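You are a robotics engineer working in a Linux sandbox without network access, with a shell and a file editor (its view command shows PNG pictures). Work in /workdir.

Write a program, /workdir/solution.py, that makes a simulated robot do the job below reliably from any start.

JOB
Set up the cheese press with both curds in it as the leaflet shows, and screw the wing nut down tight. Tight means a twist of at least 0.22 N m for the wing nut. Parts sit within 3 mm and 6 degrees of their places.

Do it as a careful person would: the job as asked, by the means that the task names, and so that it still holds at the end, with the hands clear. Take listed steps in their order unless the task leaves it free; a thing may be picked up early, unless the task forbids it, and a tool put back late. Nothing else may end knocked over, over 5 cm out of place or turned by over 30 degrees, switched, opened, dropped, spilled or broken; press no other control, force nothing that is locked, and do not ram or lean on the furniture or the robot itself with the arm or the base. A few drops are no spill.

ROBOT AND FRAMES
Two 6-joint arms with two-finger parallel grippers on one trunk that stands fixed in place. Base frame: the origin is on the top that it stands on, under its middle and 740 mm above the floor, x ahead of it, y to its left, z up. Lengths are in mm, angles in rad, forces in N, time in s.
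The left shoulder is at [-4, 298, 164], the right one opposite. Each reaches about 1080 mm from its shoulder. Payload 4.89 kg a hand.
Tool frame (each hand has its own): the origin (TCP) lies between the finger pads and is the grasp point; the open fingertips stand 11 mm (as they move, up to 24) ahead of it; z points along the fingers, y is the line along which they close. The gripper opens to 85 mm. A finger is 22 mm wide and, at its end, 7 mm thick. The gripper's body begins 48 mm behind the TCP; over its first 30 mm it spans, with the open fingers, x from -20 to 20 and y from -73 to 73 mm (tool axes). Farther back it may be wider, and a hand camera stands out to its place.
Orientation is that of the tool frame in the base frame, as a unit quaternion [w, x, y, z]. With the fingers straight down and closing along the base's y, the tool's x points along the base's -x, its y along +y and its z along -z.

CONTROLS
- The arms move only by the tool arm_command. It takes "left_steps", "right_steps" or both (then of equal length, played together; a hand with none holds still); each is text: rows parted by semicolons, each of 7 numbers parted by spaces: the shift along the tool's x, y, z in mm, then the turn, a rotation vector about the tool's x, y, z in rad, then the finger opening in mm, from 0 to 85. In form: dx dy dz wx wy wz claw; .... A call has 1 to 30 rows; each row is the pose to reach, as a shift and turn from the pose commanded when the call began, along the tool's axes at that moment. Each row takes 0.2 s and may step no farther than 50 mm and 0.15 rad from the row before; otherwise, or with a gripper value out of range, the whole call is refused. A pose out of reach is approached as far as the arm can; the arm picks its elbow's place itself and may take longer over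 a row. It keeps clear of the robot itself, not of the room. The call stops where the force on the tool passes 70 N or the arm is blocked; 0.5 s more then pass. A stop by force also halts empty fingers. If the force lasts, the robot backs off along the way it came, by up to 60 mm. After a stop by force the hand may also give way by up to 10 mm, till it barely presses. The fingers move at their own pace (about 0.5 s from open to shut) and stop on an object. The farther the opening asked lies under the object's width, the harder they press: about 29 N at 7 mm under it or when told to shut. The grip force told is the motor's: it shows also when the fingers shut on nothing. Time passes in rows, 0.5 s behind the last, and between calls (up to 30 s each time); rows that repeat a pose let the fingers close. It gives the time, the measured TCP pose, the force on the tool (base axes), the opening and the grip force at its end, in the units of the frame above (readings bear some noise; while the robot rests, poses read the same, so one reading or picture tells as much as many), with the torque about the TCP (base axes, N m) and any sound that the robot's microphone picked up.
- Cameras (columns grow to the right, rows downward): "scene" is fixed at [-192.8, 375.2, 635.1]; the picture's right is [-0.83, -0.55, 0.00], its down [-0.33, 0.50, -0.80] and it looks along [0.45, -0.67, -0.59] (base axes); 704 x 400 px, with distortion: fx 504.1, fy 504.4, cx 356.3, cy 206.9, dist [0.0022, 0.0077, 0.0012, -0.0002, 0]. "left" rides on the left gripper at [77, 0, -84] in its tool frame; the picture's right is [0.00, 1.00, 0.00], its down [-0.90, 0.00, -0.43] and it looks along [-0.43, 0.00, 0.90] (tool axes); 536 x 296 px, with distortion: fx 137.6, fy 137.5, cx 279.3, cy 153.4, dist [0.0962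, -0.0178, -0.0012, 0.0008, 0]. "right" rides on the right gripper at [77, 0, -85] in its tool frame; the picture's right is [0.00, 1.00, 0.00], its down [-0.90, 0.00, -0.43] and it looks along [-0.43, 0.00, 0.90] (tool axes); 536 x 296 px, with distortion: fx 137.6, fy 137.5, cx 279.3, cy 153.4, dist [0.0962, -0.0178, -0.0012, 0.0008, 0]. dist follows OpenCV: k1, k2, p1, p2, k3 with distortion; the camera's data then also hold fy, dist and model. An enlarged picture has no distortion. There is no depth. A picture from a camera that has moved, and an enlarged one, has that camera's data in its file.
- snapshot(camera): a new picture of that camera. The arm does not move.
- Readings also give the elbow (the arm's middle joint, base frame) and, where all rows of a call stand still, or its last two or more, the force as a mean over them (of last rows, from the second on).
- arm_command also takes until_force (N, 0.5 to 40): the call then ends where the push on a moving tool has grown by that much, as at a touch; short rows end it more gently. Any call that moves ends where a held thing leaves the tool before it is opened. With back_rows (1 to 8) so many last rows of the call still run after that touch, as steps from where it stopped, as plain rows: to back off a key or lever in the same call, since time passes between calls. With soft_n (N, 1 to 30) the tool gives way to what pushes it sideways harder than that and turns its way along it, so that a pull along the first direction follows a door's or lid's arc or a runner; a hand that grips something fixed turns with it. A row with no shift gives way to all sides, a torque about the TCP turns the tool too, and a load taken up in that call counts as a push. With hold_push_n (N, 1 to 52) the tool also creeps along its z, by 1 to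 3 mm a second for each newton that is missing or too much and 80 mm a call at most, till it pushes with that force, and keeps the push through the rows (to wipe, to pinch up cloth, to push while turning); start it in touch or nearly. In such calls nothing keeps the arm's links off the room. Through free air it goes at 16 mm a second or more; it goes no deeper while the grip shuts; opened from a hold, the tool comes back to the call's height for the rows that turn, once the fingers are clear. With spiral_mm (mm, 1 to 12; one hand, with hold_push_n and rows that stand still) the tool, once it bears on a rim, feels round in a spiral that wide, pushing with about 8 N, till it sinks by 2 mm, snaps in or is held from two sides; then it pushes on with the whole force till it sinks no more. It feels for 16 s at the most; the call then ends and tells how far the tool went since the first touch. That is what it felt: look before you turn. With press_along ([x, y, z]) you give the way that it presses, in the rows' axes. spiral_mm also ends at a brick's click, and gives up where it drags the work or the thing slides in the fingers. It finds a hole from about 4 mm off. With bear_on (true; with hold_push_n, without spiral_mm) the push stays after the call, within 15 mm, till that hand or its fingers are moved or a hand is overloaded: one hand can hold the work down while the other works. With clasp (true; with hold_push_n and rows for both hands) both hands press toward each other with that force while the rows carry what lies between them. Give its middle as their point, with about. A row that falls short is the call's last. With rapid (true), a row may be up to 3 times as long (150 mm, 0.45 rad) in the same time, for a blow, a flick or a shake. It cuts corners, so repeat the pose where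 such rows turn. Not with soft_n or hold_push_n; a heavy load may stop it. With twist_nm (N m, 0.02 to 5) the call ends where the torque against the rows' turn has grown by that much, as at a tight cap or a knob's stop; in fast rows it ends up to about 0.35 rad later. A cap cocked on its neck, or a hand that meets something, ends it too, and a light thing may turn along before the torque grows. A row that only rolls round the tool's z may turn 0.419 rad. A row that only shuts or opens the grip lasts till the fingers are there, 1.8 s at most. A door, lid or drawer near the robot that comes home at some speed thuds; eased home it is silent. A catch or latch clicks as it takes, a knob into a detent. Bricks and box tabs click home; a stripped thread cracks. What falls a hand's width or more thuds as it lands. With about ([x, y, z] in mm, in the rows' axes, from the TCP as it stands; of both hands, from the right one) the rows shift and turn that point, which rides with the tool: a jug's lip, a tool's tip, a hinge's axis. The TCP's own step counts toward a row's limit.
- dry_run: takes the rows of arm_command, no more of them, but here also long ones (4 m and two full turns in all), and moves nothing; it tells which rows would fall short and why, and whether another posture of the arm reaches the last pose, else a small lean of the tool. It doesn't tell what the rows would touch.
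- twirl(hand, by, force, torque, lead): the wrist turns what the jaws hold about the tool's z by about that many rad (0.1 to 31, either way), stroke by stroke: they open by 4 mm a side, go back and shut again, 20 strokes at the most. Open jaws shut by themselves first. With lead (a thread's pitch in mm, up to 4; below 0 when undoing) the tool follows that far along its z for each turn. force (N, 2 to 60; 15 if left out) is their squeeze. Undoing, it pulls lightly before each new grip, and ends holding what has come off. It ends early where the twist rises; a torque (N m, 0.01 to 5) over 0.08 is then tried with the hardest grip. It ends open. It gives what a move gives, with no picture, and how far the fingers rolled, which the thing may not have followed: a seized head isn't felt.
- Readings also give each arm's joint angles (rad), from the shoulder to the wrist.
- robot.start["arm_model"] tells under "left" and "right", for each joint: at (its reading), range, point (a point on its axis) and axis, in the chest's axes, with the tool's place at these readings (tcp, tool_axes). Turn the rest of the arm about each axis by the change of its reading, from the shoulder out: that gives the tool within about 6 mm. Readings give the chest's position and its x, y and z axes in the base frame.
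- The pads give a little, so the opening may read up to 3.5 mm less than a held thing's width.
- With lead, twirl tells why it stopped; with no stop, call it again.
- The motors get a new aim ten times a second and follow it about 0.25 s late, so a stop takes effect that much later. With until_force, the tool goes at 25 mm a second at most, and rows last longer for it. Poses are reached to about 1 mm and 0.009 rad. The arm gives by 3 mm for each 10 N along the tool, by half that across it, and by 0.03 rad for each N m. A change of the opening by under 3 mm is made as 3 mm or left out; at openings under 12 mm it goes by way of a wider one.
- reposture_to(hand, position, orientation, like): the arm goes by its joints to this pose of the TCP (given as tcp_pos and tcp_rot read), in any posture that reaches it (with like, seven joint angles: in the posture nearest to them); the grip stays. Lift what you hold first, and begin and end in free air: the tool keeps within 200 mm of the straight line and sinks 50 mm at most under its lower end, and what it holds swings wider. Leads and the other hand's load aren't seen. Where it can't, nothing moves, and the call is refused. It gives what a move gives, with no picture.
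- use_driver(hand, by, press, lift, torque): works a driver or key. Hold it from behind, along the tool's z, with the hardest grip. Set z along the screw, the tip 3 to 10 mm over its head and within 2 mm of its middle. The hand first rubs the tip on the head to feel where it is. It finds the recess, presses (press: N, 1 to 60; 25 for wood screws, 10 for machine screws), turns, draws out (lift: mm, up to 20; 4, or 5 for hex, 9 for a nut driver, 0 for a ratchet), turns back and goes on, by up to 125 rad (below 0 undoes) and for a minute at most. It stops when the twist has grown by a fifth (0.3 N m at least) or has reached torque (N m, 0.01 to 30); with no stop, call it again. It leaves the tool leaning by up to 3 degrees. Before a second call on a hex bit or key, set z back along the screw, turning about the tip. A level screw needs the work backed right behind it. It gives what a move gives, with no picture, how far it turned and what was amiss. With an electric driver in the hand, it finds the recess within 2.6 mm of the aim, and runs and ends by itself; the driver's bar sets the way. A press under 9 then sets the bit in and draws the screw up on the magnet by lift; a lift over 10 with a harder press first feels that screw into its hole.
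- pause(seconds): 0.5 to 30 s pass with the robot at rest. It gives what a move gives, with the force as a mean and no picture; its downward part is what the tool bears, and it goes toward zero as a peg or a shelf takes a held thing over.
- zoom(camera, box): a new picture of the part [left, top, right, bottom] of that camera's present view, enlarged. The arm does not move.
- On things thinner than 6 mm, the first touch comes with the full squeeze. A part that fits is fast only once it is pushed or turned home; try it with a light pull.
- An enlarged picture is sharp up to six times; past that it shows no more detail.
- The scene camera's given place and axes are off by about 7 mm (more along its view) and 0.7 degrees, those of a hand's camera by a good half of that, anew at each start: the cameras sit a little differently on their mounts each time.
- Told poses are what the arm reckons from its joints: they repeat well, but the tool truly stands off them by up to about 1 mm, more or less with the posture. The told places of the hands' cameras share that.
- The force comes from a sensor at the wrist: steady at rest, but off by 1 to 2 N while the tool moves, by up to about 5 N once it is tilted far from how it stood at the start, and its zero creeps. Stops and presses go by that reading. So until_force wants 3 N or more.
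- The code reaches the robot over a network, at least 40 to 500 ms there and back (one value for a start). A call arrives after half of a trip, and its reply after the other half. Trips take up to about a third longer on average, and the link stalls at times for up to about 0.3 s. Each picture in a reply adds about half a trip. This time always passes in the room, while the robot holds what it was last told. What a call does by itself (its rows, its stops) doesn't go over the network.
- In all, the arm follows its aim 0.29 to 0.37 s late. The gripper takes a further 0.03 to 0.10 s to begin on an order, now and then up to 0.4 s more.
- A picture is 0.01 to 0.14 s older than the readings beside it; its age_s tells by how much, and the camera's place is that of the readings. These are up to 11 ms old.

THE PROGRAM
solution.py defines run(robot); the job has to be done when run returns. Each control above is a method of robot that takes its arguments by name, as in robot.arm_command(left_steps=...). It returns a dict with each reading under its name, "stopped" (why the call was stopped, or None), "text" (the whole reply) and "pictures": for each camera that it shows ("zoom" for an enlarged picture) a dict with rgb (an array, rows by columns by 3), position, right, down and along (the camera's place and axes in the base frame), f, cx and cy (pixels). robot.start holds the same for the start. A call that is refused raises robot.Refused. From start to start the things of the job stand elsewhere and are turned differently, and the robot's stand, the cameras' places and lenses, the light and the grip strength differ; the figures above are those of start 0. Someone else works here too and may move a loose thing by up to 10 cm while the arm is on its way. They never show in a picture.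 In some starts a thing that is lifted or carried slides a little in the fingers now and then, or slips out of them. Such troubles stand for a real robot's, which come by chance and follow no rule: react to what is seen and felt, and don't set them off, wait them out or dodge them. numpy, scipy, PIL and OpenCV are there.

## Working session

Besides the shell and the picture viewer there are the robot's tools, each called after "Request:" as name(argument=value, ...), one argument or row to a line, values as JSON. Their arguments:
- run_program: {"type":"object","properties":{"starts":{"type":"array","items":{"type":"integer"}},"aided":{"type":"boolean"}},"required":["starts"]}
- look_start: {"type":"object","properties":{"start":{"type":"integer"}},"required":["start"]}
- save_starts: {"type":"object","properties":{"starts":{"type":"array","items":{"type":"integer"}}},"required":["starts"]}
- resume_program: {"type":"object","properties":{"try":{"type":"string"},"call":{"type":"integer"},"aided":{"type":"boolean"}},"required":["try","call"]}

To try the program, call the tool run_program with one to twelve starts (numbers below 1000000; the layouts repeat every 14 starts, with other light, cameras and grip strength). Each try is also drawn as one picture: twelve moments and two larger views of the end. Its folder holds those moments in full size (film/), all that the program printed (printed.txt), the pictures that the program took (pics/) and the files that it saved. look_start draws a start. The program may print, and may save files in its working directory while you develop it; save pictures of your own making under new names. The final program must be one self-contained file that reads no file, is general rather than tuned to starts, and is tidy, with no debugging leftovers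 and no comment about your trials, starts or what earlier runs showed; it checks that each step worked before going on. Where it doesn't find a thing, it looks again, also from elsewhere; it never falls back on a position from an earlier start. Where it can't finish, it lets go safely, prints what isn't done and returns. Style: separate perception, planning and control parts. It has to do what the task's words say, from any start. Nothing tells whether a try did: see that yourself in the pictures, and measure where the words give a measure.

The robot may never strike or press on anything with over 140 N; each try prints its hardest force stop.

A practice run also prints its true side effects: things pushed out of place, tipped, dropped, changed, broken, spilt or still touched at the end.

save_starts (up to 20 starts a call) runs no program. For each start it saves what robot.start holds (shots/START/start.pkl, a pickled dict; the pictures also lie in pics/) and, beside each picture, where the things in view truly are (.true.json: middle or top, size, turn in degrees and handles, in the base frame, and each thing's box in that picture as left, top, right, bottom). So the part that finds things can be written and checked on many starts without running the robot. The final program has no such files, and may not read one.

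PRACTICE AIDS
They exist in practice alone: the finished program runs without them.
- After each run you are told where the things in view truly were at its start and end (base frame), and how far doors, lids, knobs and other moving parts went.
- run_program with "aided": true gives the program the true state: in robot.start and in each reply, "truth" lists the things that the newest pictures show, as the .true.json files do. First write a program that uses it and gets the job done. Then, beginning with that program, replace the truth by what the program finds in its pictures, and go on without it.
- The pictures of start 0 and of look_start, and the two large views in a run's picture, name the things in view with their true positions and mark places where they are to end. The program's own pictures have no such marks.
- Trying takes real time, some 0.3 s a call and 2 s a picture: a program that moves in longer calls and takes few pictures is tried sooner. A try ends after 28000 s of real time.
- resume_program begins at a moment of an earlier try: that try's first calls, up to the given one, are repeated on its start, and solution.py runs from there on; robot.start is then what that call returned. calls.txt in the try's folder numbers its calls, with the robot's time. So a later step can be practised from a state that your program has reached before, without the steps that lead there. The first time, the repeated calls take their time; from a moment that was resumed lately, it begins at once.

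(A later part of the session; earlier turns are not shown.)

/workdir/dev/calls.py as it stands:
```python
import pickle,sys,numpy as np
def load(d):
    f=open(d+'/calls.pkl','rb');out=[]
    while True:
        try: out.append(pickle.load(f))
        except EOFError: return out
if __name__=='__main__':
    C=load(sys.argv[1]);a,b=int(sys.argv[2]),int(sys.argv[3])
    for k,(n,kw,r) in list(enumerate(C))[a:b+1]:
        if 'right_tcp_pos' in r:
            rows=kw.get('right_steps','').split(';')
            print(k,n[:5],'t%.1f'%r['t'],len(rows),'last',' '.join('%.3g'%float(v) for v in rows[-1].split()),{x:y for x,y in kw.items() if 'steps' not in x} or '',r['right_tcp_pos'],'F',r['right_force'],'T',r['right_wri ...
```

Request:
run_program(
  starts=[58,59,60,61,62,63,64,65,66,67,68,70],
  aided=true,
)

```text
start 58: the program ran to its end; ended at 1265 s after 570 calls; force stops 0; side effects: none; picture: runs/028_start58/film.png
truly, at the start (base frame, mm): press base middle [387.0, -189.0, 90.0], turned -106.0 degrees; cheese mould middle [139.0, 99.0, 31.0], turned -142.0 degrees; curd middle [360.0, 90.0, 21.0], turned -12.0 degrees; follower middle [179.0, -370.0, 27.0], turned 103.0 degrees; cheese mould middle [251.0, 35.0, 31.0], turned 47.0 degrees; curd middle [509.0, 93.0, 21.0], turned -140.0 degrees; follower middle [293.0, -358.0, 27.0], turned -90.0 degrees; crossbar middle [337.0, -443.0, 8.0], turned 15.0 degrees; spring middle [467.0, -418.0, 15.0], turned 7.0 degrees; washer middle [444.0, -361.0, 22.0], turned -96.0 degrees; wing nut middle [228.0, -263.0, 11.0], turned 87.0 degrees; cheese pressing frame leaflet middle [604.0, -239.0, 133.0], turned -89.0 degrees; peg block middle [418.0, -358.0, 13.0], turned -6.0 degrees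; airlock middle [423.0, 215.0, 43.0], turned -90.0 degrees; curd slate middle [398.0, -7.0, 4.0], turned -90.0 degrees; airlock middle [368.0, 215.0, 43.0], turned -90.0 degrees
truly, at the end (base frame, mm): press base middle [387.0, -189.0, 90.0], turned -106.0 degrees; whey pan middle [387.0, -189.0, 32.0], turned 74.0 degrees; cheese mould middle [371.0, -239.0, 58.0], turned 53.0 degrees; curd middle [403.0, -139.0, 51.0], turned -14.0 degrees; follower middle [370.0, -239.0, 99.0], turned -34.0 degrees; cheese mould middle [401.0, -140.0, 59.0], turned 31.0 degrees; curd middle [370.0, -237.0, 51.0], turned -128.0 degrees; follower middle [402.0, -141.0, 99.0], turned 28.0 degrees; crossbar middle [387.0, -190.0, 124.0], turned 72.0 degrees; spring middle [388.0, -190.0, 147.0], turned 16.0 degrees; washer middle [387.0, -189.0, 164.0], turned -31.0 degrees; wing nut middle [387.0, -189.0, 177.0], turned -23.0 degrees; cheese pressing frame leaflet middle [604.0, -239.0, 133.0], turned -89.0 degrees; curd slate middle [398.0, -7.0, 4.0], turned -90.0 degrees; peg block middle [418.0, -358.0, 13.0], turned -6.0 degrees; airlock middle [423.0, 215.0, 43.0], turned -90.0 degrees
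[#53] slid [0.38 1.11 3.18] [ 3.17 -0.06 -0.06] 0.65
[#265] slid [ 0.58  0.18 -1.51] [-0.14 -2.24 -0.01] 0.74
[#316] aside [ 240. -200.    0.]
   #422 t=1010 arm_command STOP stopped in row 8 (right hand): the torque grew by the amount asked; the commanded pose is now the measured one
Trouble: the wing nut is not where it was.
[#440] trouble
Trouble: the wing nut is not where it was.
[#516] trouble
[#569] tight 0.36 [ 385.92 -188.92  165.02]
The press is set up and the wing nut is tight.

start 59: the program ran to its end; ended at 1048 s after 460 calls; force stops 0; side effects: none; picture: runs/028_start59/film.png
truly, at the start (base frame, mm): press base middle [340.0, -196.0, 90.0], turned -96.0 degrees; whey pan middle [142.0, -195.0, 8.0], turned 13.0 degrees; curd middle [339.0, 80.0, 25.0], turned -91.0 degrees; follower middle [186.0, -378.0, 27.0], turned 155.0 degrees; cheese mould middle [239.0, 106.0, 31.0], turned 41.0 degrees; curd middle [462.0, -5.0, 29.0], turned 152.0 degrees; follower middle [307.0, -373.0, 27.0], turned -178.0 degrees; crossbar middle [403.0, -451.0, 8.0], turned 9.0 degrees; spring middle [479.0, -143.0, 15.0], turned 25.0 degrees; washer middle [463.0, -367.0, 22.0], turned -78.0 degrees; wing nut middle [449.0, -271.0, 11.0], turned -4.0 degrees; peg block middle [438.0, -372.0, 13.0], turned 12.0 degrees; cheese pressing frame leaflet middle [612.0, -237.0, 133.0], turned -90.0 degrees; airlock middle [423.0, 215.0, 43.0], turned -90.0 degrees; airlock middle [368.0, 215.0, 43.0], turned -90.0 degrees; curd slate middle [394.0, 12.0, 4.0], turned -97.0 degrees
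truly, at the end (base frame, mm): press base middle [340.0, -196.0, 90.0], turned -96.0 degrees; whey pan middle [340.0, -195.0, 32.0], turned 83.0 degrees; cheese mould middle [345.0, -144.0, 59.0], turned -162.0 degrees; curd middle [333.0, -249.0, 52.0], turned 121.0 degrees; follower middle [335.0, -248.0, 100.0], turned 73.0 degrees; cheese mould middle [334.0, -248.0, 59.0], turned -71.0 degrees; curd middle [346.0, -143.0, 52.0], turned -171.0 degrees; follower middle [346.0, -144.0, 100.0], turned -49.0 degrees; crossbar middle [341.0, -195.0, 125.0], turned 84.0 degrees; spring middle [341.0, -196.0, 148.0], turned 64.0 degrees; washer middle [340.0, -196.0, 165.0], turned -55.0 degrees; wing nut middle [476.0, -320.0, 11.0], turned 3.0 degrees; cheese pressing frame leaflet middle [612.0, -237.0, 133.0], turned -90.0 degrees; peg block middle [438.0, -372.0, 13.0], turned 12.0 degrees
[#53] slid [0.76 0.77 1.86] [ 2.38  0.21 -0.1 ] 0.59
[#60] slid [-0.92  0.39  3.1 ] [ 2.74 -1.5   0.5 ] 0.64
   #127 t=316 arm_command STOP stopped in row 2 (right hand): the held thing left the tool; the commanded pose is now the measured one
[#317] no grip False [ 0.15 -0.45 -0.16] 35.50 0.00
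Trouble: the wing nut is not where it was.
[#319] trouble
Trouble: the hand can't get at the wing nut.
[#348] trouble
Trouble: the hand can't get at the wing nut.
[#376] trouble
Trouble: the hand can't get at the wing nut.
[#404] trouble
Trouble: the hand can't get at the wing nut.
[#432] trouble
Trouble: the hand can't get at the wing nut.
[#460] trouble
Stopped: too many attempts went wrong. Not done: putting the wing nut on, tightening the wing nut.

start 60: the program ran to its end; ended at 1185 s after 517 calls; force stops 0; side effects: press curd2 is still touched; picture: runs/028_start60/film.png
truly, at the start (base frame, mm): press base middle [399.0, -382.0, 90.0], turned -86.0 degrees; whey pan middle [235.0, -421.0, 8.0], turned -89.0 degrees; cheese mould middle [120.0, -281.0, 31.0], turned -58.0 degrees; curd middle [247.0, -201.0, 21.0], turned -117.0 degrees; follower middle [193.0, -566.0, 27.0], turned -95.0 degrees; cheese mould middle [334.0, -92.0, 31.0], turned -92.0 degrees; curd middle [445.0, -105.0, 21.0], turned 88.0 degrees; follower middle [317.0, -565.0, 27.0], turned 11.0 degrees; crossbar middle [367.0, -665.0, 8.0], turned -11.0 degrees; spring middle [398.0, -606.0, 15.0], turned 41.0 degrees; washer middle [448.0, -561.0, 22.0], turned -96.0 degrees; wing nut middle [110.0, -579.0, 11.0], turned -91.0 degrees; airlock middle [368.0, 15.0, 43.0], turned -90.0 degrees; airlock middle [423.0, 15.0, 43.0], turned -90.0 degrees; airlock middle [313.0, 15.0, 43.0], turned -90.0 degrees; airlock stand middle [368.0, 15.0, 15.0], turned -90.0 degrees
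truly, at the end (base frame, mm): press base middle [399.0, -382.0, 90.0], turned -86.0 degrees; whey pan middle [399.0, -381.0, 32.0], turned 94.0 degrees; cheese mould middle [403.0, -432.0, 59.0], turned 130.0 degrees; curd middle [397.0, -329.0, 52.0], turned -70.0 degrees; follower middle [193.0, -566.0, 27.0], turned -95.0 degrees; cheese mould middle [396.0, -329.0, 59.0], turned -73.0 degrees; curd middle [118.0, -745.0, 351.0], turned -51.0 degrees; follower middle [317.0, -565.0, 27.0], turned 11.0 degrees; crossbar middle [367.0, -665.0, 8.0], turned -11.0 degrees; spring middle [398.0, -606.0, 15.0], turned 41.0 degrees; washer middle [448.0, -561.0, 22.0], turned -96.0 degrees; wing nut middle [110.0, -579.0, 11.0], turned -91.0 degrees
[#53] slid [ 0.33 -1.1   2.99] [-2.95 -0.04 -0.65] 0.58
[#53] aside [180. -80.   0.]
[#69] aside [180. -80.   0.]
Trouble: the hand has no room to seat the whey pan.
[#75] trouble
   #115 t=270 arm_command STOP stopped in row 5 (right hand): the held thing left the tool; the commanded pose is now the measured one
Trouble: the part slipped out of the fingers.
[#115] trouble
[#214] slid [-4.54 -0.11  2.93] [-0.1  -4.41 -0.01] 0.52
[#225] slid [ 6.04  0.22 11.33] [ 0.22 -3.99  0.02] 0.68
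   #269 t=598 arm_command STOP stopped in row 2 (right hand): the held thing left the tool; the commanded pose is now the measured one
Trouble: the part slipped out of the fingers.
[#276] trouble
Trouble: the curd was not found.
[#325] trouble
Trouble: the curd was not found.
[#373] trouble
Trouble: the curd was not found.
[#421] trouble
Trouble: the curd was not found.
[#469] trouble
Trouble: the curd was not found.
[#517] trouble
Stopped: too many attempts went wrong. Not done: putting the curd on, putting the follower on, putting the follower on, putting the crossbar on, putting the spring on, putting the washer on, putting the wing nut on, tightening the wing nut.

start 61: the program ran to its end; ended at 1241 s after 561 calls; force stops 0; side effects: none; picture: runs/028_start61/film.png
truly, at the start (base frame, mm): press base middle [396.0, -180.0, 90.0], turned -101.0 degrees; whey pan middle [180.0, -189.0, 8.0], turned 161.0 degrees; curd middle [445.0, 111.0, 21.0], turned 100.0 degrees; follower middle [270.0, -346.0, 27.0], turned 1.0 degrees; cheese mould middle [182.0, 109.0, 31.0], turned 72.0 degrees; curd middle [366.0, 8.0, 29.0], turned 6.0 degrees; follower middle [182.0, -347.0, 27.0], turned -8.0 degrees; crossbar middle [329.0, -432.0, 8.0], turned -5.0 degrees; spring middle [350.0, -327.0, 15.0], turned 135.0 degrees; washer middle [460.0, -366.0, 22.0], turned -109.0 degrees; wing nut middle [208.0, -471.0, 11.0], turned -31.0 degrees; cheese pressing frame leaflet middle [606.0, -222.0, 133.0], turned -90.0 degrees; airlock middle [423.0, 215.0, 43.0], turned -90.0 degrees; peg block middle [436.0, -357.0, 13.0], turned -19.0 degrees; airlock middle [368.0, 215.0, 43.0], turned -90.0 degrees; curd slate middle [398.0, -7.0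, 4.0], turned -90.0 degrees
truly, at the end (base frame, mm): press base middle [396.0, -180.0, 90.0], turned -101.0 degrees; whey pan middle [396.0, -180.0, 32.0], turned -101.0 degrees; cheese mould middle [406.0, -128.0, 59.0], turned -22.0 degrees; curd middle [385.0, -232.0, 51.0], turned -51.0 degrees; follower middle [406.0, -127.0, 99.0], turned 50.0 degrees; cheese mould middle [385.0, -231.0, 58.0], turned -93.0 degrees; curd middle [406.0, -127.0, 51.0], turned 7.0 degrees; follower middle [385.0, -231.0, 99.0], turned 161.0 degrees; crossbar middle [396.0, -179.0, 124.0], turned 79.0 degrees; spring middle [396.0, -179.0, 147.0], turned 124.0 degrees; washer middle [395.0, -180.0, 164.0], turned -81.0 degrees; wing nut middle [396.0, -180.0, 177.0], turned -35.0 degrees; cheese pressing frame leaflet middle [606.0, -222.0, 133.0], turned -90.0 degrees; curd slate middle [398.0, -7.0, 4.0], turned -90.0 degrees; peg block middle [436.0, -357.0, 13.0], turned -19.0 degrees; airlock middle [423.0, 215.0, 43.0], turned -90.0 degrees
[#53] slid [0.01 0.88 2.18] [ 2.12 -0.53  0.26] 0.72
   #126 t=290 arm_command STOP stopped in row 2 (right hand): the held thing left the tool; the commanded pose is now the measured one
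   #127 t=291 arm_command STOP stopped in row 3 (right hand): the held thing left the tool; the commanded pose is now the measured one
   #128 t=292 arm_command STOP stopped in row 2 (right hand): the held thing left the tool; the commanded pose is now the measured one
   #129 t=293 arm_command STOP stopped in row 4 (right hand): the held thing left the tool; the commanded pose is now the measured one
   #162 t=350 arm_command STOP stopped in row 6 (right hand): the held thing left the tool; the commanded pose is now the measured one
Trouble: the part slipped out of the fingers.
[#162] trouble
[#199] no grip False [-0.02 -0.29 -0.34] 49.60 0.20
Trouble: the curd is not where it was.
[#201] trouble
[#399] aside [ 340. -420.    0.]
   #506 t=1166 arm_command STOP stopped in row 10 (right hand): the torque grew by the amount asked; the commanded pose is now the measured one
[#560] tight 0.38 [ 395.46 -179.86  165.53]
The press is set up and the wing nut is tight.

start 62: the program ran to its end; ended at 1102 s after 519 calls; force stops 0; side effects: press bar is still touched; picture: runs/028_start62/film.png
truly, at the start (base frame, mm): press base middle [391.0, -192.0, 90.0], turned -92.0 degrees; whey pan middle [262.0, -296.0, 8.0], turned 97.0 degrees; cheese mould middle [261.0, -123.0, 31.0], turned -119.0 degrees; curd middle [520.0, 46.0, 21.0], turned -150.0 degrees; cheese mould middle [208.0, 21.0, 31.0], turned 26.0 degrees; curd middle [319.0, 80.0, 21.0], turned -89.0 degrees; follower middle [139.0, -271.0, 27.0], turned 46.0 degrees; crossbar middle [421.0, -438.0, 8.0], turned 171.0 degrees; spring middle [484.0, -88.0, 15.0], turned -115.0 degrees; washer middle [453.0, -361.0, 22.0], turned -88.0 degrees; wing nut middle [273.0, -454.0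, 11.0], turned -50.0 degrees; cheese pressing frame leaflet middle [615.0, -247.0, 133.0], turned -90.0 degrees; peg block middle [427.0, -362.0, 13.0], turned 2.0 degrees; airlock middle [423.0, 215.0, 43.0], turned -90.0 degrees; airlock middle [368.0, 215.0, 43.0], turned -90.0 degrees; cider flagons leaflet middle [612.0, 385.0, 133.0], turned -90.0 degrees
truly, at the end (base frame, mm): press base middle [391.0, -192.0, 90.0], turned -92.0 degrees; whey pan middle [391.0, -193.0, 32.0], turned 88.0 degrees; curd middle [395.0, -139.0, 52.0], turned -166.0 degrees; curd middle [390.0, -247.0, 52.0], turned 163.0 degrees; crossbar middle [140.0, -686.0, 362.0], turned 70.0 degrees; spring middle [437.0, 96.0, 15.0], turned -67.0 degrees; washer middle [453.0, -361.0, 22.0], turned -88.0 degrees; tumbler middle [550.0, 890.0, 68.0], turned -90.0 degrees
[#43] aside spring False True
[#53] aside [440. 100.   0.]
[#55] slid [-3.01  0.1   5.99] [0.04 3.27 0.  ] 0.63
[#69] slid [-0.73 -0.67  3.93] [-2.78 -0.94 -0.26] 0.70
[#253] slid [ 6.35 -0.26 -0.86] [  0.06 -19.08   0.3 ] 0.48
[#277] slid [ -5.98  -0.03 -17.31] [ 0.08 58.76 -0.18] 0.65
Trouble: there is no room to set the crossbar down.
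[#277] trouble
Trouble: the washer was not found.
[#327] trouble
Trouble: the washer was not found.
[#375] trouble
Trouble: the washer was not found.
[#423] trouble
Trouble: the washer was not found.
[#471] trouble
Trouble: the washer was not found.
[#519] trouble
Stopped: too many attempts went wrong. Not done: putting the crossbar on, putting the spring on, putting the washer on, putting the wing nut on, tightening the wing nut.

start 63: the program ran to its end; ended at 511 s after 223 calls; force stops 0; side effects: none; picture: runs/028_start63/film.png
truly, at the start (base frame, mm): press base middle [368.0, -287.0, 90.0], turned -90.0 degrees; whey pan middle [234.0, -286.0, 8.0], turned 101.0 degrees; cheese mould middle [82.0, -273.0, 31.0], turned 3.0 degrees; curd middle [265.0, -122.0, 21.0], turned 94.0 degrees; follower middle [162.0, -490.0, 27.0], turned -62.0 degrees; cheese mould middle [290.0, -9.0, 31.0], turned -112.0 degrees; curd middle [451.0, 21.0, 21.0], turned -157.0 degrees; follower middle [258.0, -442.0, 27.0], turned 87.0 degrees; crossbar middle [373.0, -557.0, 8.0], turned -1.0 degrees; spring middle [459.0, -182.0, 15.0], turned -112.0 degrees; washer middle [388.0, -464.0, 22.0], turned -71.0 degrees; wing nut middle [235.0, -559.0, 11.0], turned -124.0 degrees; airlock middle [423.0, 115.0, 43.0], turned -90.0 degrees; airlock middle [368.0, 115.0, 43.0], turned -90.0 degrees; airlock middle [313.0, 115.0, 43.0], turned -90.0 degrees; curd slate middle [398.0, -107.0, 4.0], turned -90.0 degrees
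truly, at the end (base frame, mm): press base middle [368.0, -287.0, 90.0], turned -90.0 degrees; whey pan middle [369.0, -287.0, 32.0], turned 90.0 degrees; cheese mould middle [82.0, -273.0, 31.0], turned 3.0 degrees; curd middle [265.0, -122.0, 21.0], turned 94.0 degrees; follower middle [162.0, -490.0, 27.0], turned -62.0 degrees; cheese mould middle [196.0, -49.0, 33.0], turned -70.0 degrees; curd middle [451.0, 21.0, 21.0], turned -157.0 degrees; follower middle [258.0, -442.0, 27.0], turned 87.0 degrees; crossbar middle [373.0, -557.0, 8.0], turned -1.0 degrees; spring middle [459.0, -182.0, 15.0], turned -112.0 degrees; washer middle [388.0, -464.0, 22.0], turned -71.0 degrees; wing nut middle [235.0, -559.0, 11.0], turned -124.0 degrees; cheese pressing frame leaflet middle [606.0, -303.0, 133.0], turned -90.0 degrees; curd slate middle [398.0, -107.0, 4.0], turned -90.0 degrees; peg block middle [363.0, -472.0, 13.0], turned 19.0 degrees
   #81 t=181 arm_command STOP stopped in row 6 (right hand): the held thing left the tool; the commanded pose is now the measured one
Trouble: the part slipped out of the fingers.
[#81] trouble
Trouble: the hand can't get at the cheese mould.
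[#111] trouble
Trouble: the hand can't get at the cheese mould.
[#139] trouble
Trouble: the hand can't get at the cheese mould.
[#167] trouble
Trouble: the hand can't get at the cheese mould.
[#195] trouble
Trouble: the hand can't get at the cheese mould.
[#223] trouble
Stopped: too many attempts went wrong. Not done: putting the cheese mould on, putting the cheese mould on, putting the curd on, putting the curd on, putting the follower on, putting the follower on, putting the crossbar on, putting the spring on, putting the washer on, putting the wing nut on, tightening the wing nut.

start 64: the program ran to its end; ended at 1464 s after 606 calls; force stops 0; side effects: none; picture: runs/028_start64/film.png
truly, at the start (base frame, mm): press base middle [402.0, -209.0, 90.0], turned -84.0 degrees; whey pan middle [136.0, -180.0, 8.0], turned -10.0 degrees; cheese mould middle [103.0, 34.0, 31.0], turned -14.0 degrees; curd middle [362.0, 97.0, 21.0], turned -103.0 degrees; follower middle [169.0, -304.0, 27.0], turned -88.0 degrees; cheese mould middle [248.0, -12.0, 31.0], turned 22.0 degrees; curd middle [275.0, 106.0, 21.0], turned -6.0 degrees; follower middle [259.0, -352.0, 27.0], turned 54.0 degrees; crossbar middle [392.0, -448.0, 8.0], turned -160.0 degrees; spring middle [449.0, -56.0, 23.0], turned 68.0 degrees; washer middle [439.0, -365.0, 22.0], turned -92.0 degrees; wing nut middle [195.0, -475.0, 11.0], turned -12.0 degrees; airlock middle [423.0, 215.0, 43.0], turned -90.0 degrees; cheese pressing frame leaflet middle [605.0, -252.0, 133.0], turned -89.0 degrees; airlock middle [368.0, 215.0, 43.0], turned -90.0 degrees; cider flagons leaflet middle [612.0, 385.0, 133.0], turned -90.0 degrees
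truly, at the end (base frame, mm): press base middle [404.0, -208.0, 90.0], turned -84.0 degrees; whey pan middle [404.0, -209.0, 32.0], turned 96.0 degrees; cheese mould middle [411.0, -260.0, 59.0], turned -97.0 degrees; curd middle [400.0, -156.0, 51.0], turned -83.0 degrees; follower middle [411.0, -260.0, 99.0], turned 143.0 degrees; cheese mould middle [399.0, -156.0, 58.0], turned 44.0 degrees; follower middle [399.0, -155.0, 99.0], turned 120.0 degrees; crossbar middle [405.0, -208.0, 124.0], turned -84.0 degrees; spring middle [404.0, -207.0, 147.0], turned 69.0 degrees; washer middle [404.0, -208.0, 164.0], turned -80.0 degrees; wing nut middle [404.0, -208.0, 177.0], turned -41.0 degrees; peg block middle [413.0, -363.0, 13.0], turned -2.0 degrees; cheese pressing frame leaflet middle [605.0, -252.0, 133.0], turned -89.0 degrees; curd slate middle [404.0, -21.0, 4.0], turned -92.0 degrees; tumbler middle [550.0, 890.0, 68.0], turned -90.0 degrees
[#53] slid [-0.28  0.58  2.08] [ 2.42 -0.46  0.04] 0.60
[#60] slid [-0.41  0.56  2.56] [ 1.72 -1.2   0.08] 0.57
[#65] slid [-0.07  0.41  3.29] [ 2.86 -0.98  0.36] 0.59
[#114] slid [ 2.52 -0.44  1.55] [-0.03  4.95 -0.01] 0.70
[#123] slid [-3.17 -0.07  0.17] [ 0.09 -3.24 -0.  ] 0.71
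[#330] aside [ 280. -260.    0.]
   #443 t=1149 arm_command STOP stopped in row 25 (right hand): the torque grew by the amount asked; the commanded pose is now the measured one
   #451 t=1166 arm_command STOP stopped in row 3 (right hand): the torque grew by the amount asked; the commanded pose is now the measured one
Trouble: the wing nut is not where it was.
[#471] trouble
Trouble: the wing nut is not where it was.
[#552] trouble
[#605] tight 0.38 [ 403.79 -207.85  165.24]
The press is set up and the wing nut is tight.

start 65: the program ran to its end; ended at 1128 s after 509 calls; force stops 0; side effects: none; picture: runs/028_start65/film.png
truly, at the start (base frame, mm): press base middle [367.0, -182.0, 90.0], turned -95.0 degrees; whey pan middle [230.0, -200.0, 8.0], turned -92.0 degrees; cheese mould middle [143.0, 61.0, 31.0], turned 161.0 degrees; curd middle [415.0, 109.0, 21.0], turned 141.0 degrees; follower middle [209.0, -366.0, 27.0], turned 158.0 degrees; cheese mould middle [268.0, 84.0, 31.0], turned -83.0 degrees; curd middle [247.0, -32.0, 21.0], turned 67.0 degrees; follower middle [319.0, -381.0, 27.0], turned -79.0 degrees; crossbar middle [346.0, -463.0, 8.0], turned 173.0 degrees; spring middle [153.0, -234.0, 15.0], turned 13.0 degrees; washer middle [448.0, -362.0, 22.0], turned -95.0 degrees; wing nut middle [480.0, -476.0, 11.0], turned 8.0 degrees; curd slate middle [398.0, -7.0, 4.0], turned -90.0 degrees; airlock middle [423.0, 215.0, 43.0], turned -90.0 degrees; airlock middle [368.0, 215.0, 43.0], turned -90.0 degrees; cheese pressing frame leaflet middle [612.0, -237.0, 133.0], turned -90.0 degrees
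truly, at the end (base frame, mm): press base middle [367.0, -182.0, 90.0], turned -96.0 degrees; whey pan middle [367.0, -182.0, 32.0], turned -97.0 degrees; cheese mould middle [361.0, -234.0, 59.0], turned -86.0 degrees; curd middle [360.0, -234.0, 52.0], turned 14.0 degrees; follower middle [360.0, -234.0, 99.0], turned 46.0 degrees; cheese mould middle [373.0, -129.0, 59.0], turned -90.0 degrees; curd middle [373.0, -127.0, 52.0], turned 76.0 degrees; follower middle [373.0, -129.0, 99.0], turned -11.0 degrees; crossbar middle [366.0, -182.0, 124.0], turned -98.0 degrees; spring middle [368.0, -183.0, 147.0], turned -57.0 degrees; washer middle [367.0, -183.0, 164.0], turned -63.0 degrees; wing nut middle [367.0, -182.0, 177.0], turned 27.0 degrees; cheese pressing frame leaflet middle [612.0, -237.0, 133.0], turned -90.0 degrees; curd slate middle [398.0, -7.0, 4.0], turned -90.0 degrees; peg block middle [422.0, -360.0, 13.0], turned -5.0 degrees
[#53] aside [ 160. -120.    0.]
   #54 t=131 arm_command STOP stopped in row 17 (right hand): the held thing left the tool; the commanded pose is now the measured one
Trouble: the part slipped out of the fingers.
[#54] trouble
   #194 t=435 arm_command STOP stopped in row 2 (right hand): the held thing left the tool; the commanded pose is now the measured one
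   #444 t=1014 arm_command STOP stopped in row 3 (right hand): the torque grew by the amount asked; the commanded pose is now the measured one
Trouble: the wing nut is not where it was.
[#468] trouble
Trouble: the wing nut is not where it was.
[#505] trouble
[#506] no route [ 366.25 -180.2   238.25] [ 225.   -705.89  380.  ]
Trouble: there is no free way for the arm.
[#506] trouble
[#507] no route [ 366.1  -180.23  263.13] [ 225.   -705.89  380.  ]
Trouble: there is no free way for the arm.
[#507] trouble
[#508] no route [ 366.03 -180.22  288.2 ] [ 225.   -705.89  380.  ]
Trouble: there is no free way for the arm.
[#508] trouble
[#509] no route [ 366.06 -180.22  313.12] [ 225.   -705.89  380.  ]
Trouble: there is no free way for the arm.
[#509] trouble
Stopped: too many attempts went wrong. Not done: tightening the wing nut.

start 66: the program ran to its end; ended at 1821 s after 852 calls; force stops 0; side effects: none; picture: runs/028_start66/film.png
truly, at the start (base frame, mm): press base middle [411.0, -253.0, 90.0], turned -102.0 degrees; whey pan middle [245.0, -231.0, 8.0], turned -99.0 degrees; cheese mould middle [130.0, 14.0, 31.0], turned 164.0 degrees; curd middle [238.0, -82.0, 21.0], turned -178.0 degrees; follower middle [135.0, -257.0, 27.0], turned -28.0 degrees; cheese mould middle [309.0, 73.0, 31.0], turned -27.0 degrees; curd middle [574.0, -3.0, 21.0], turned -53.0 degrees; follower middle [189.0, -409.0, 27.0], turned 131.0 degrees; crossbar middle [354.0, -516.0, 8.0], turned -2.0 degrees; spring middle [321.0, -469.0, 9.0], turned 156.0 degrees; washer middle [393.0, -423.0, 22.0], turned -92.0 degrees; wing nut middle [152.0, -514.0, 11.0], turned 144.0 degrees; airlock middle [423.0, 165.0, 43.0], turned -90.0 degrees; cheese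 pressing frame leaflet middle [612.0, -287.0, 133.0], turned -90.0 degrees; curd slate middle [398.0, -57.0, 4.0], turned -90.0 degrees; airlock middle [368.0, 165.0, 43.0], turned -90.0 degrees
truly, at the end (base frame, mm): press base middle [412.0, -254.0, 90.0], turned -102.0 degrees; whey pan middle [413.0, -254.0, 32.0], turned 78.0 degrees; cheese mould middle [401.0, -306.0, 58.0], turned 93.0 degrees; follower middle [425.0, -203.0, 99.0], turned 3.0 degrees; cheese mould middle [424.0, -203.0, 59.0], turned -25.0 degrees; curd middle [401.0, -304.0, 51.0], turned 8.0 degrees; follower middle [401.0, -306.0, 99.0], turned -2.0 degrees; crossbar middle [412.0, -254.0, 124.0], turned 76.0 degrees; spring middle [413.0, -253.0, 147.0], turned 144.0 degrees; washer middle [413.0, -254.0, 164.0], turned -39.0 degrees; wing nut middle [412.0, -254.0, 177.0], turned 131.0 degrees; cheese pressing frame leaflet middle [612.0, -287.0, 133.0], turned -90.0 degrees; peg block middle [367.0, -422.0, 13.0], turned -2.0 degrees; curd slate middle [398.0, -57.0, 4.0], turned -90.0 degrees
[#53] slid [-0.13 -0.81  3.03] [-3.2  -0.6  -0.33] 0.70
[#60] slid [-0.85 -1.52  3.92] [-4.43 -1.3  -0.15] 0.66
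[#65] slid [-0.45 -0.78  2.01] [-2.34 -0.75 -0.01] 0.68
[#78] slid [-0.93 -3.69  3.41] [-4.78 -0.2   0.31] 0.64
   #151 t=351 arm_command STOP stopped in row 2 (right hand): the held thing left the tool; the commanded pose is now the measured one
   #180 t=408 arm_command STOP stopped in row 2 (right hand): the held thing left the tool; the commanded pose is now the measured one
[#345] aside [ 300. -220.    0.]
Trouble: the spring did not go home.
[#352] trouble
[#392] slid [-4.47 -0.3   2.24] [-0.12 -4.66  0.03] 0.70
[#432] aside [ 300. -220.    0.]
Trouble: the spring did not go home.
[#438] trouble
[#530] aside [ 280. -260.    0.]
   #547 t=1176 arm_command STOP stopped in row 6 (right hand): the held thing left the tool; the commanded pose is now the measured one
Trouble: the part slipped out of the fingers.
[#547] trouble
[#631] aside [ 280. -260.    0.]
Trouble: the wing nut did not go home.
[#637] trouble
   #794 t=1742 arm_command STOP stopped in row 14 (right hand): the torque grew by the amount asked; the commanded pose is now the measured one
[#851] tight 0.41 [ 412.46 -254.29  165.08]
The press is set up and the wing nut is tight.

start 67: the program ran to its end; ended at 1500 s after 722 calls; force stops 0; side effects: none; picture: runs/028_start67/film.png
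truly, at the start (base frame, mm): press base middle [412.0, -184.0, 90.0], turned -86.0 degrees; whey pan middle [121.0, -120.0, 8.0], turned -4.0 degrees; cheese mould middle [210.0, 130.0, 31.0], turned 47.0 degrees; curd middle [272.0, 25.0, 21.0], turned 179.0 degrees; follower middle [171.0, -251.0, 27.0], turned 47.0 degrees; cheese mould middle [348.0, 107.0, 31.0], turned -87.0 degrees; curd middle [433.0, 86.0, 21.0], turned -108.0 degrees; follower middle [239.0, -367.0, 27.0], turned 118.0 degrees; crossbar middle [346.0, -449.0, 8.0], turned 4.0 degrees; spring middle [311.0, -322.0, 15.0], turned 35.0 degrees; washer middle [468.0, -352.0, 22.0], turned -101.0 degrees; wing nut middle [256.0, -261.0, 11.0], turned -117.0 degrees; cheese pressing frame leaflet middle [612.0, -254.0, 133.0], turned -91.0 degrees; peg block middle [442.0, -348.0, 13.0], turned -11.0 degrees; airlock middle [423.0, 215.0, 43.0], turned -90.0 degrees; airlock middle [368.0, 215.0, 43.0], turned -90.0 degrees
truly, at the end (base frame, mm): press base middle [412.0, -184.0, 90.0], turned -86.0 degrees; whey pan middle [412.0, -183.0, 32.0], turned 94.0 degrees; cheese mould middle [416.0, -236.0, 59.0], turned -70.0 degrees; follower middle [408.0, -131.0, 100.0], turned 79.0 degrees; cheese mould middle [409.0, -131.0, 59.0], turned -143.0 degrees; curd middle [417.0, -238.0, 52.0], turned 150.0 degrees; follower middle [417.0, -237.0, 100.0], turned 18.0 degrees; crossbar middle [412.0, -185.0, 125.0], turned 94.0 degrees; spring middle [411.0, -184.0, 148.0], turned 64.0 degrees; washer middle [411.0, -184.0, 165.0], turned -96.0 degrees; wing nut middle [280.0, -181.0, 11.0], turned 0.0 degrees; curd slate middle [398.0, -7.0, 4.0], turned -90.0 degrees; peg block middle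 [442.0, -348.0, 13.0], turned -11.0 degrees; cheese pressing frame leaflet middle [612.0, -254.0, 133.0], turned -91.0 degrees
[#53] slid [ 0.01 -0.7   2.08] [-2.29 -0.38 -0.11] 0.71
[#191] slid [-0.41 -0.1   6.1 ] [ 0.01 -0.59  0.  ] 0.44
[#216] slid [ 2.34 -0.18  0.46] [0.01 3.09 0.01] 0.55
Trouble: the wing nut is not where it was.
[#307] trouble
   #348 t=763 arm_command STOP stopped in row 11 (right hand): the held thing left the tool; the commanded pose is now the measured one
Trouble: the part slipped out of the fingers.
[#348] trouble
[#388] aside [ 280. -160.    0.]
[#448] aside [ 280. -180.    0.]
Trouble: the wing nut did not go home.
[#454] trouble
[#537] aside [ 280. -180.    0.]
Trouble: the wing nut did not go home.
[#543] trouble
[#626] aside [ 280. -180.    0.]
Trouble: the wing nut did not go home.
[#632] trouble
[#715] aside [ 280. -180.    0.]
Trouble: the wing nut did not go home.
[#721] trouble
Stopped: too many attempts went wrong. Not done: putting the wing nut on, tightening the wing nut.

start 68: the program ran to its end; ended at 974 s after 381 calls; force stops 0; side effects: press curd1 is still touched; picture: runs/028_start68/film.png
truly, at the start (base frame, mm): press base middle [368.0, -187.0, 90.0], turned -90.0 degrees; whey pan middle [192.0, -157.0, 8.0], turned -163.0 degrees; cheese mould middle [251.0, 86.0, 31.0], turned 126.0 degrees; curd middle [462.0, 0.0, 29.0], turned -179.0 degrees; follower middle [224.0, -337.0, 27.0], turned 0.0 degrees; cheese mould middle [361.0, 132.0, 31.0], turned -84.0 degrees; curd middle [141.0, 136.0, 21.0], turned 74.0 degrees; crossbar middle [398.0, -451.0, 8.0], turned 3.0 degrees; spring middle [464.0, -125.0, 15.0], turned 37.0 degrees; washer middle [444.0, -362.0, 22.0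], turned -78.0 degrees; wing nut middle [278.0, -459.0, 11.0], turned -48.0 degrees; cheese pressing frame leaflet middle [609.0, -238.0, 133.0], turned -89.0 degrees; peg block middle [418.0, -367.0, 13.0], turned 12.0 degrees; airlock middle [423.0, 215.0, 43.0], turned -90.0 degrees; airlock middle [368.0, 215.0, 43.0], turned -90.0 degrees; cider flagons leaflet middle [612.0, 385.0, 133.0], turned -90.0 degrees
truly, at the end (base frame, mm): press base middle [368.0, -187.0, 90.0], turned -90.0 degrees; whey pan middle [368.0, -187.0, 32.0], turned -90.0 degrees; cheese mould middle [367.0, -135.0, 59.0], turned 126.0 degrees; curd middle [118.0, -745.0, 352.0], turned 72.0 degrees; cheese mould middle [368.0, -240.0, 59.0], turned -68.0 degrees; crossbar middle [398.0, -451.0, 8.0], turned 3.0 degrees; spring middle [260.0, -21.0, 15.0], turned 97.0 degrees; washer middle [444.0, -362.0, 22.0], turned -78.0 degrees; wing nut middle [278.0, -459.0, 11.0], turned -48.0 degrees
[#43] aside spring False True
[#53] aside [260. -20.   0.]
   #141 t=349 arm_command STOP stopped in row 2 (right hand): the held thing left the tool; the commanded pose is now the measured one
[#142] no grip False [-0.18  0.06 -0.56] 50.80 0.40
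Trouble: the curd is not where it was.
[#144] trouble
Trouble: the part slipped out of the fingers.
[#187] trouble
Trouble: the curd was not found.
[#237] trouble
Trouble: the curd was not found.
[#285] trouble
Trouble: the curd was not found.
[#333] trouble
Trouble: the curd was not found.
[#381] trouble
Stopped: too many attempts went wrong. Not done: putting the curd on, putting the curd on, putting the follower on, putting the follower on, putting the crossbar on, putting the spring on, putting the washer on, putting the wing nut on, tightening the wing nut.

start 70: the program ran to its end; ended at 1706 s after 867 calls; force stops 0; side effects: none; picture: runs/028_start70/film.png
truly, at the start (base frame, mm): press base middle [389.0, -191.0, 90.0], turned -82.0 degrees; whey pan middle [248.0, -187.0, 8.0], turned 84.0 degrees; cheese mould middle [420.0, 93.0, 31.0], turned -56.0 degrees; curd middle [269.0, -15.0, 21.0], turned 11.0 degrees; follower middle [161.0, -344.0, 27.0], turned 130.0 degrees; cheese mould middle [152.0, 32.0, 31.0], turned -52.0 degrees; curd middle [553.0, 82.0, 21.0], turned 159.0 degrees; follower middle [326.0, -357.0, 27.0], turned -87.0 degrees; crossbar middle [279.0, -443.0, 8.0], turned 18.0 degrees; spring middle [229.0, -327.0, 15.0], turned -24.0 degrees; washer middle [457.0, -353.0, 22.0], turned -89.0 degrees; wing nut middle [141.0, -262.0, 11.0], turned -98.0 degrees; cheese pressing frame leaflet middle [606.0, -251.0, 133.0], turned -89.0 degrees; curd slate middle [398.0, -7.0, 4.0], turned -90.0 degrees; peg block middle [431.0, -353.0, 13.0], turned 1.0 degrees; airlock middle [423.0, 215.0, 43.0], turned -90.0 degrees
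truly, at the end (base frame, mm): press base middle [394.0, -193.0, 90.0], turned -85.0 degrees; whey pan middle [394.0, -193.0, 32.0], turned 95.0 degrees; cheese mould middle [390.0, -141.0, 59.0], turned -37.0 degrees; curd middle [391.0, -140.0, 51.0], turned 31.0 degrees; follower middle [399.0, -246.0, 100.0], turned -30.0 degrees; cheese mould middle [399.0, -245.0, 59.0], turned -166.0 degrees; curd middle [398.0, -245.0, 52.0], turned -137.0 degrees; follower middle [391.0, -141.0, 99.0], turned 68.0 degrees; crossbar middle [394.0, -193.0, 124.0], turned 95.0 degrees; spring middle [395.0, -193.0, 147.0], turned -105.0 degrees; washer middle [395.0, -193.0, 164.0], turned -100.0 degrees; wing nut middle [394.0, -193.0, 177.0], turned -126.0 degrees; curd slate middle [398.0, -7.0, 4.0], turned -90.0 degrees; cheese pressing frame leaflet middle [606.0, -251.0, 133.0], turned -89.0 degrees; peg block middle [431.0, -353.0, 13.0], turned 1.0 degrees; airlock middle [368.0, 215.0, 43.0], turned -90.0 degrees
[#98] aside [ 160. -120.    0.]
Trouble: the whey pan did not go home.
[#104] trouble
[#190] aside [ 160. -120.    0.]
Trouble: the whey pan did not go home.
[#196] trouble
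[#283] aside [ 160. -120.    0.]
Trouble: the whey pan did not go home.
[#289] trouble
[#363] slid [-0.46 -1.2   3.47] [-2.76 -1.59  0.12] 0.68
[#375] slid [ 0.17  0.89 -2.27] [ 2.23  0.74 -0.04] 0.69
[#375] aside [ 160. -120.    0.]
Trouble: the whey pan did not go home.
[#381] trouble
[#719] aside [ 260. -220.    0.]
   #830 t=1656 arm_command STOP stopped in row 22 (right hand): the torque grew by the amount asked; the commanded pose is now the measured one
[#866] tight 0.31 [ 394.48 -193.48  165.63]
The press is set up and the wing nut is tight.
```

```bash
cd /workdir/dev; python3 seat_err.py ../runs/028_* | grep -v "pan\|follower" | tail -70
```

```text
028_start58
   mould     1 first [-0.3  0. ] end [-0.3 -1. ] 1.0 
   mould    -1 first [-0.7 -1. ] end [-1.7 -0. ] 1.7 
   curd      1 first [ 0.7  0. ] end [ 1.7  0. ] 1.7   in mould [ 2.  1.]
   curd     -1 first [-1.7  2. ] end [-2.7  2. ] 3.3   in mould [-1.  2.]
028_start59
   mould     1 first [-0.4  0.3] end [-0.4  0.3] 0.5 
   mould    -1 first [-0.6 -0.3] end [-0.6 -0.3] 0.6 
   curd      1 first [ 0.6  1.3] end [ 0.6  1.3] 1.4   in mould [ 1.  1.]
   curd     -1 first [-1.6 -2.3] end [-1.6 -1.3] 2.0   in mould [-1. -1.]
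028_start60
   mould     1 first [ 0.6  1.1] end [ 0.6  1.1] 1.3 
   mould    -1 first [ 0.4  1.9] end [ 0.4  1.9] 1.9 
   curd      1 first [ 1.6  1.1] end [ 1.6  1.1] 2.0   in mould [ 1.  0.]
028_start61
   mould     1 first [ 0.1  1. ] end [ 0.1  1. ] 1.0 
   mould    -1 first [-0.1 -1. ] end [-1.1  0. ] 1.1 
   curd      1 first [ 0.1  2. ] end [ 0.1  2. ] 2.0   in mould [ 0.  1.]
   curd     -1 first [-0.1 -1. ] end [-1.1 -1. ] 1.4   in mould [ 0. -1.]
028_start62
   mould     1 first [ 0.2  0. ] end [ 1.2 -1. ] 1.5 
   mould    -1 first [ 0.8 -2. ] end [ 0.8 -2. ] 2.2 
   curd      1 first [ 2.2  1. ] end [ 2.2  1. ] 2.4   in mould [ 1.  2.]
   curd     -1 first [ 1.8 -3. ] end [ 0.8 -3. ] 3.1   in mould [ 0. -1.]
028_start63
028_start64
   mould     1 first [ 0.4  0.3] end [ 0.4  0.3] 0.5 
   mould    -1 first [ 1.6 -0.3] end [ 1.6 -0.3] 1.6 
   curd      1 first [ 0.4 -0.7] end [ 1.4  0.3] 1.5   in mould [ 1.  0.]
   curd     -1 first [ 3.6 -1.3] end [ 3.6 -1.3] 3.8   in mould [ 2. -1.]
028_start65
   mould     1 first [ 1.5  1.2] end [ 0.6  1.3] 1.4 
   mould    -1 first [-0.5 -0.2] end [-0.6 -0.3] 0.6 
   curd      1 first [-0.5  3.2] end [ 0.6  3.3] 3.3   in mould [ 0.  2.]
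   curd     -1 first [-0.5 -0.2] end [-1.6 -0.3] 1.6   in mould [-1.  0.]
028_start66
   mould     1 first [ 0.2  0.1] end [ 1.2  0.1] 1.2 
   mould    -1 first [ 1.8 -1.1] end [-0.2 -1.1] 1.2 
   curd      1 first [ 1.2  2.1] end [ 2.2  2.1] 3.1   in mould [ 1.  2.]
   curd     -1 first [ 0.8  0.9] end [-0.2  0.9] 0.9   in mould [ 0.  2.]
028_start67
   mould     1 first [ 0.6  0.1] end [ 0.6  1.1] 1.3 
   mould    -1 first [-0.6 -0.1] end [ 0.4 -0.1] 0.4 
   curd      1 first [ 1.6  0.1] end [ 0.6  1.1] 1.3   in mould [ 0.  0.]
   curd     -1 first [ 0.4 -2.1] end [ 1.4 -2.1] 2.5   in mould [ 1. -2.]
028_start68
   mould     1 first [-1.  0.] end [-1.  0.] 1.0 
   mould    -1 first [-0. -1.] end [-0. -1.] 1.0 
028_start70
   mould     1 first [ 0.3  0.4] end [ 0.5  0.2] 0.6 
   mould    -1 first [ 0.7 -0.4] end [ 0.5 -0.2] 0.5 
   curd      1 first [ 2.3  2.4] end [ 1.5  1.2] 1.9   in mould [ 1.  1.]
   curd     -1 first [-0.3  0.6] end [-0.5 -0.2] 0.6   in mould [-1.  0.]
mould mean [ 0.1  0. ] rms 1.2 max 2.2 over3 0/22
curd mean [ 0.6  0.4] rms 2.3 max 3.8 over3 5/19
crossbar mean [ 0.1  0. ] rms 0.9 max 1.4 over3 0/8
spring mean [ 0.5  0.1] rms 1.2 max 1.4 over3 0/8
washer mean [ 0.  -0.1] rms 0.8 max 1.0 over3 0/8
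nut mean [ 0.  0.] rms 0.0 max 0.0 over3 0/6
```

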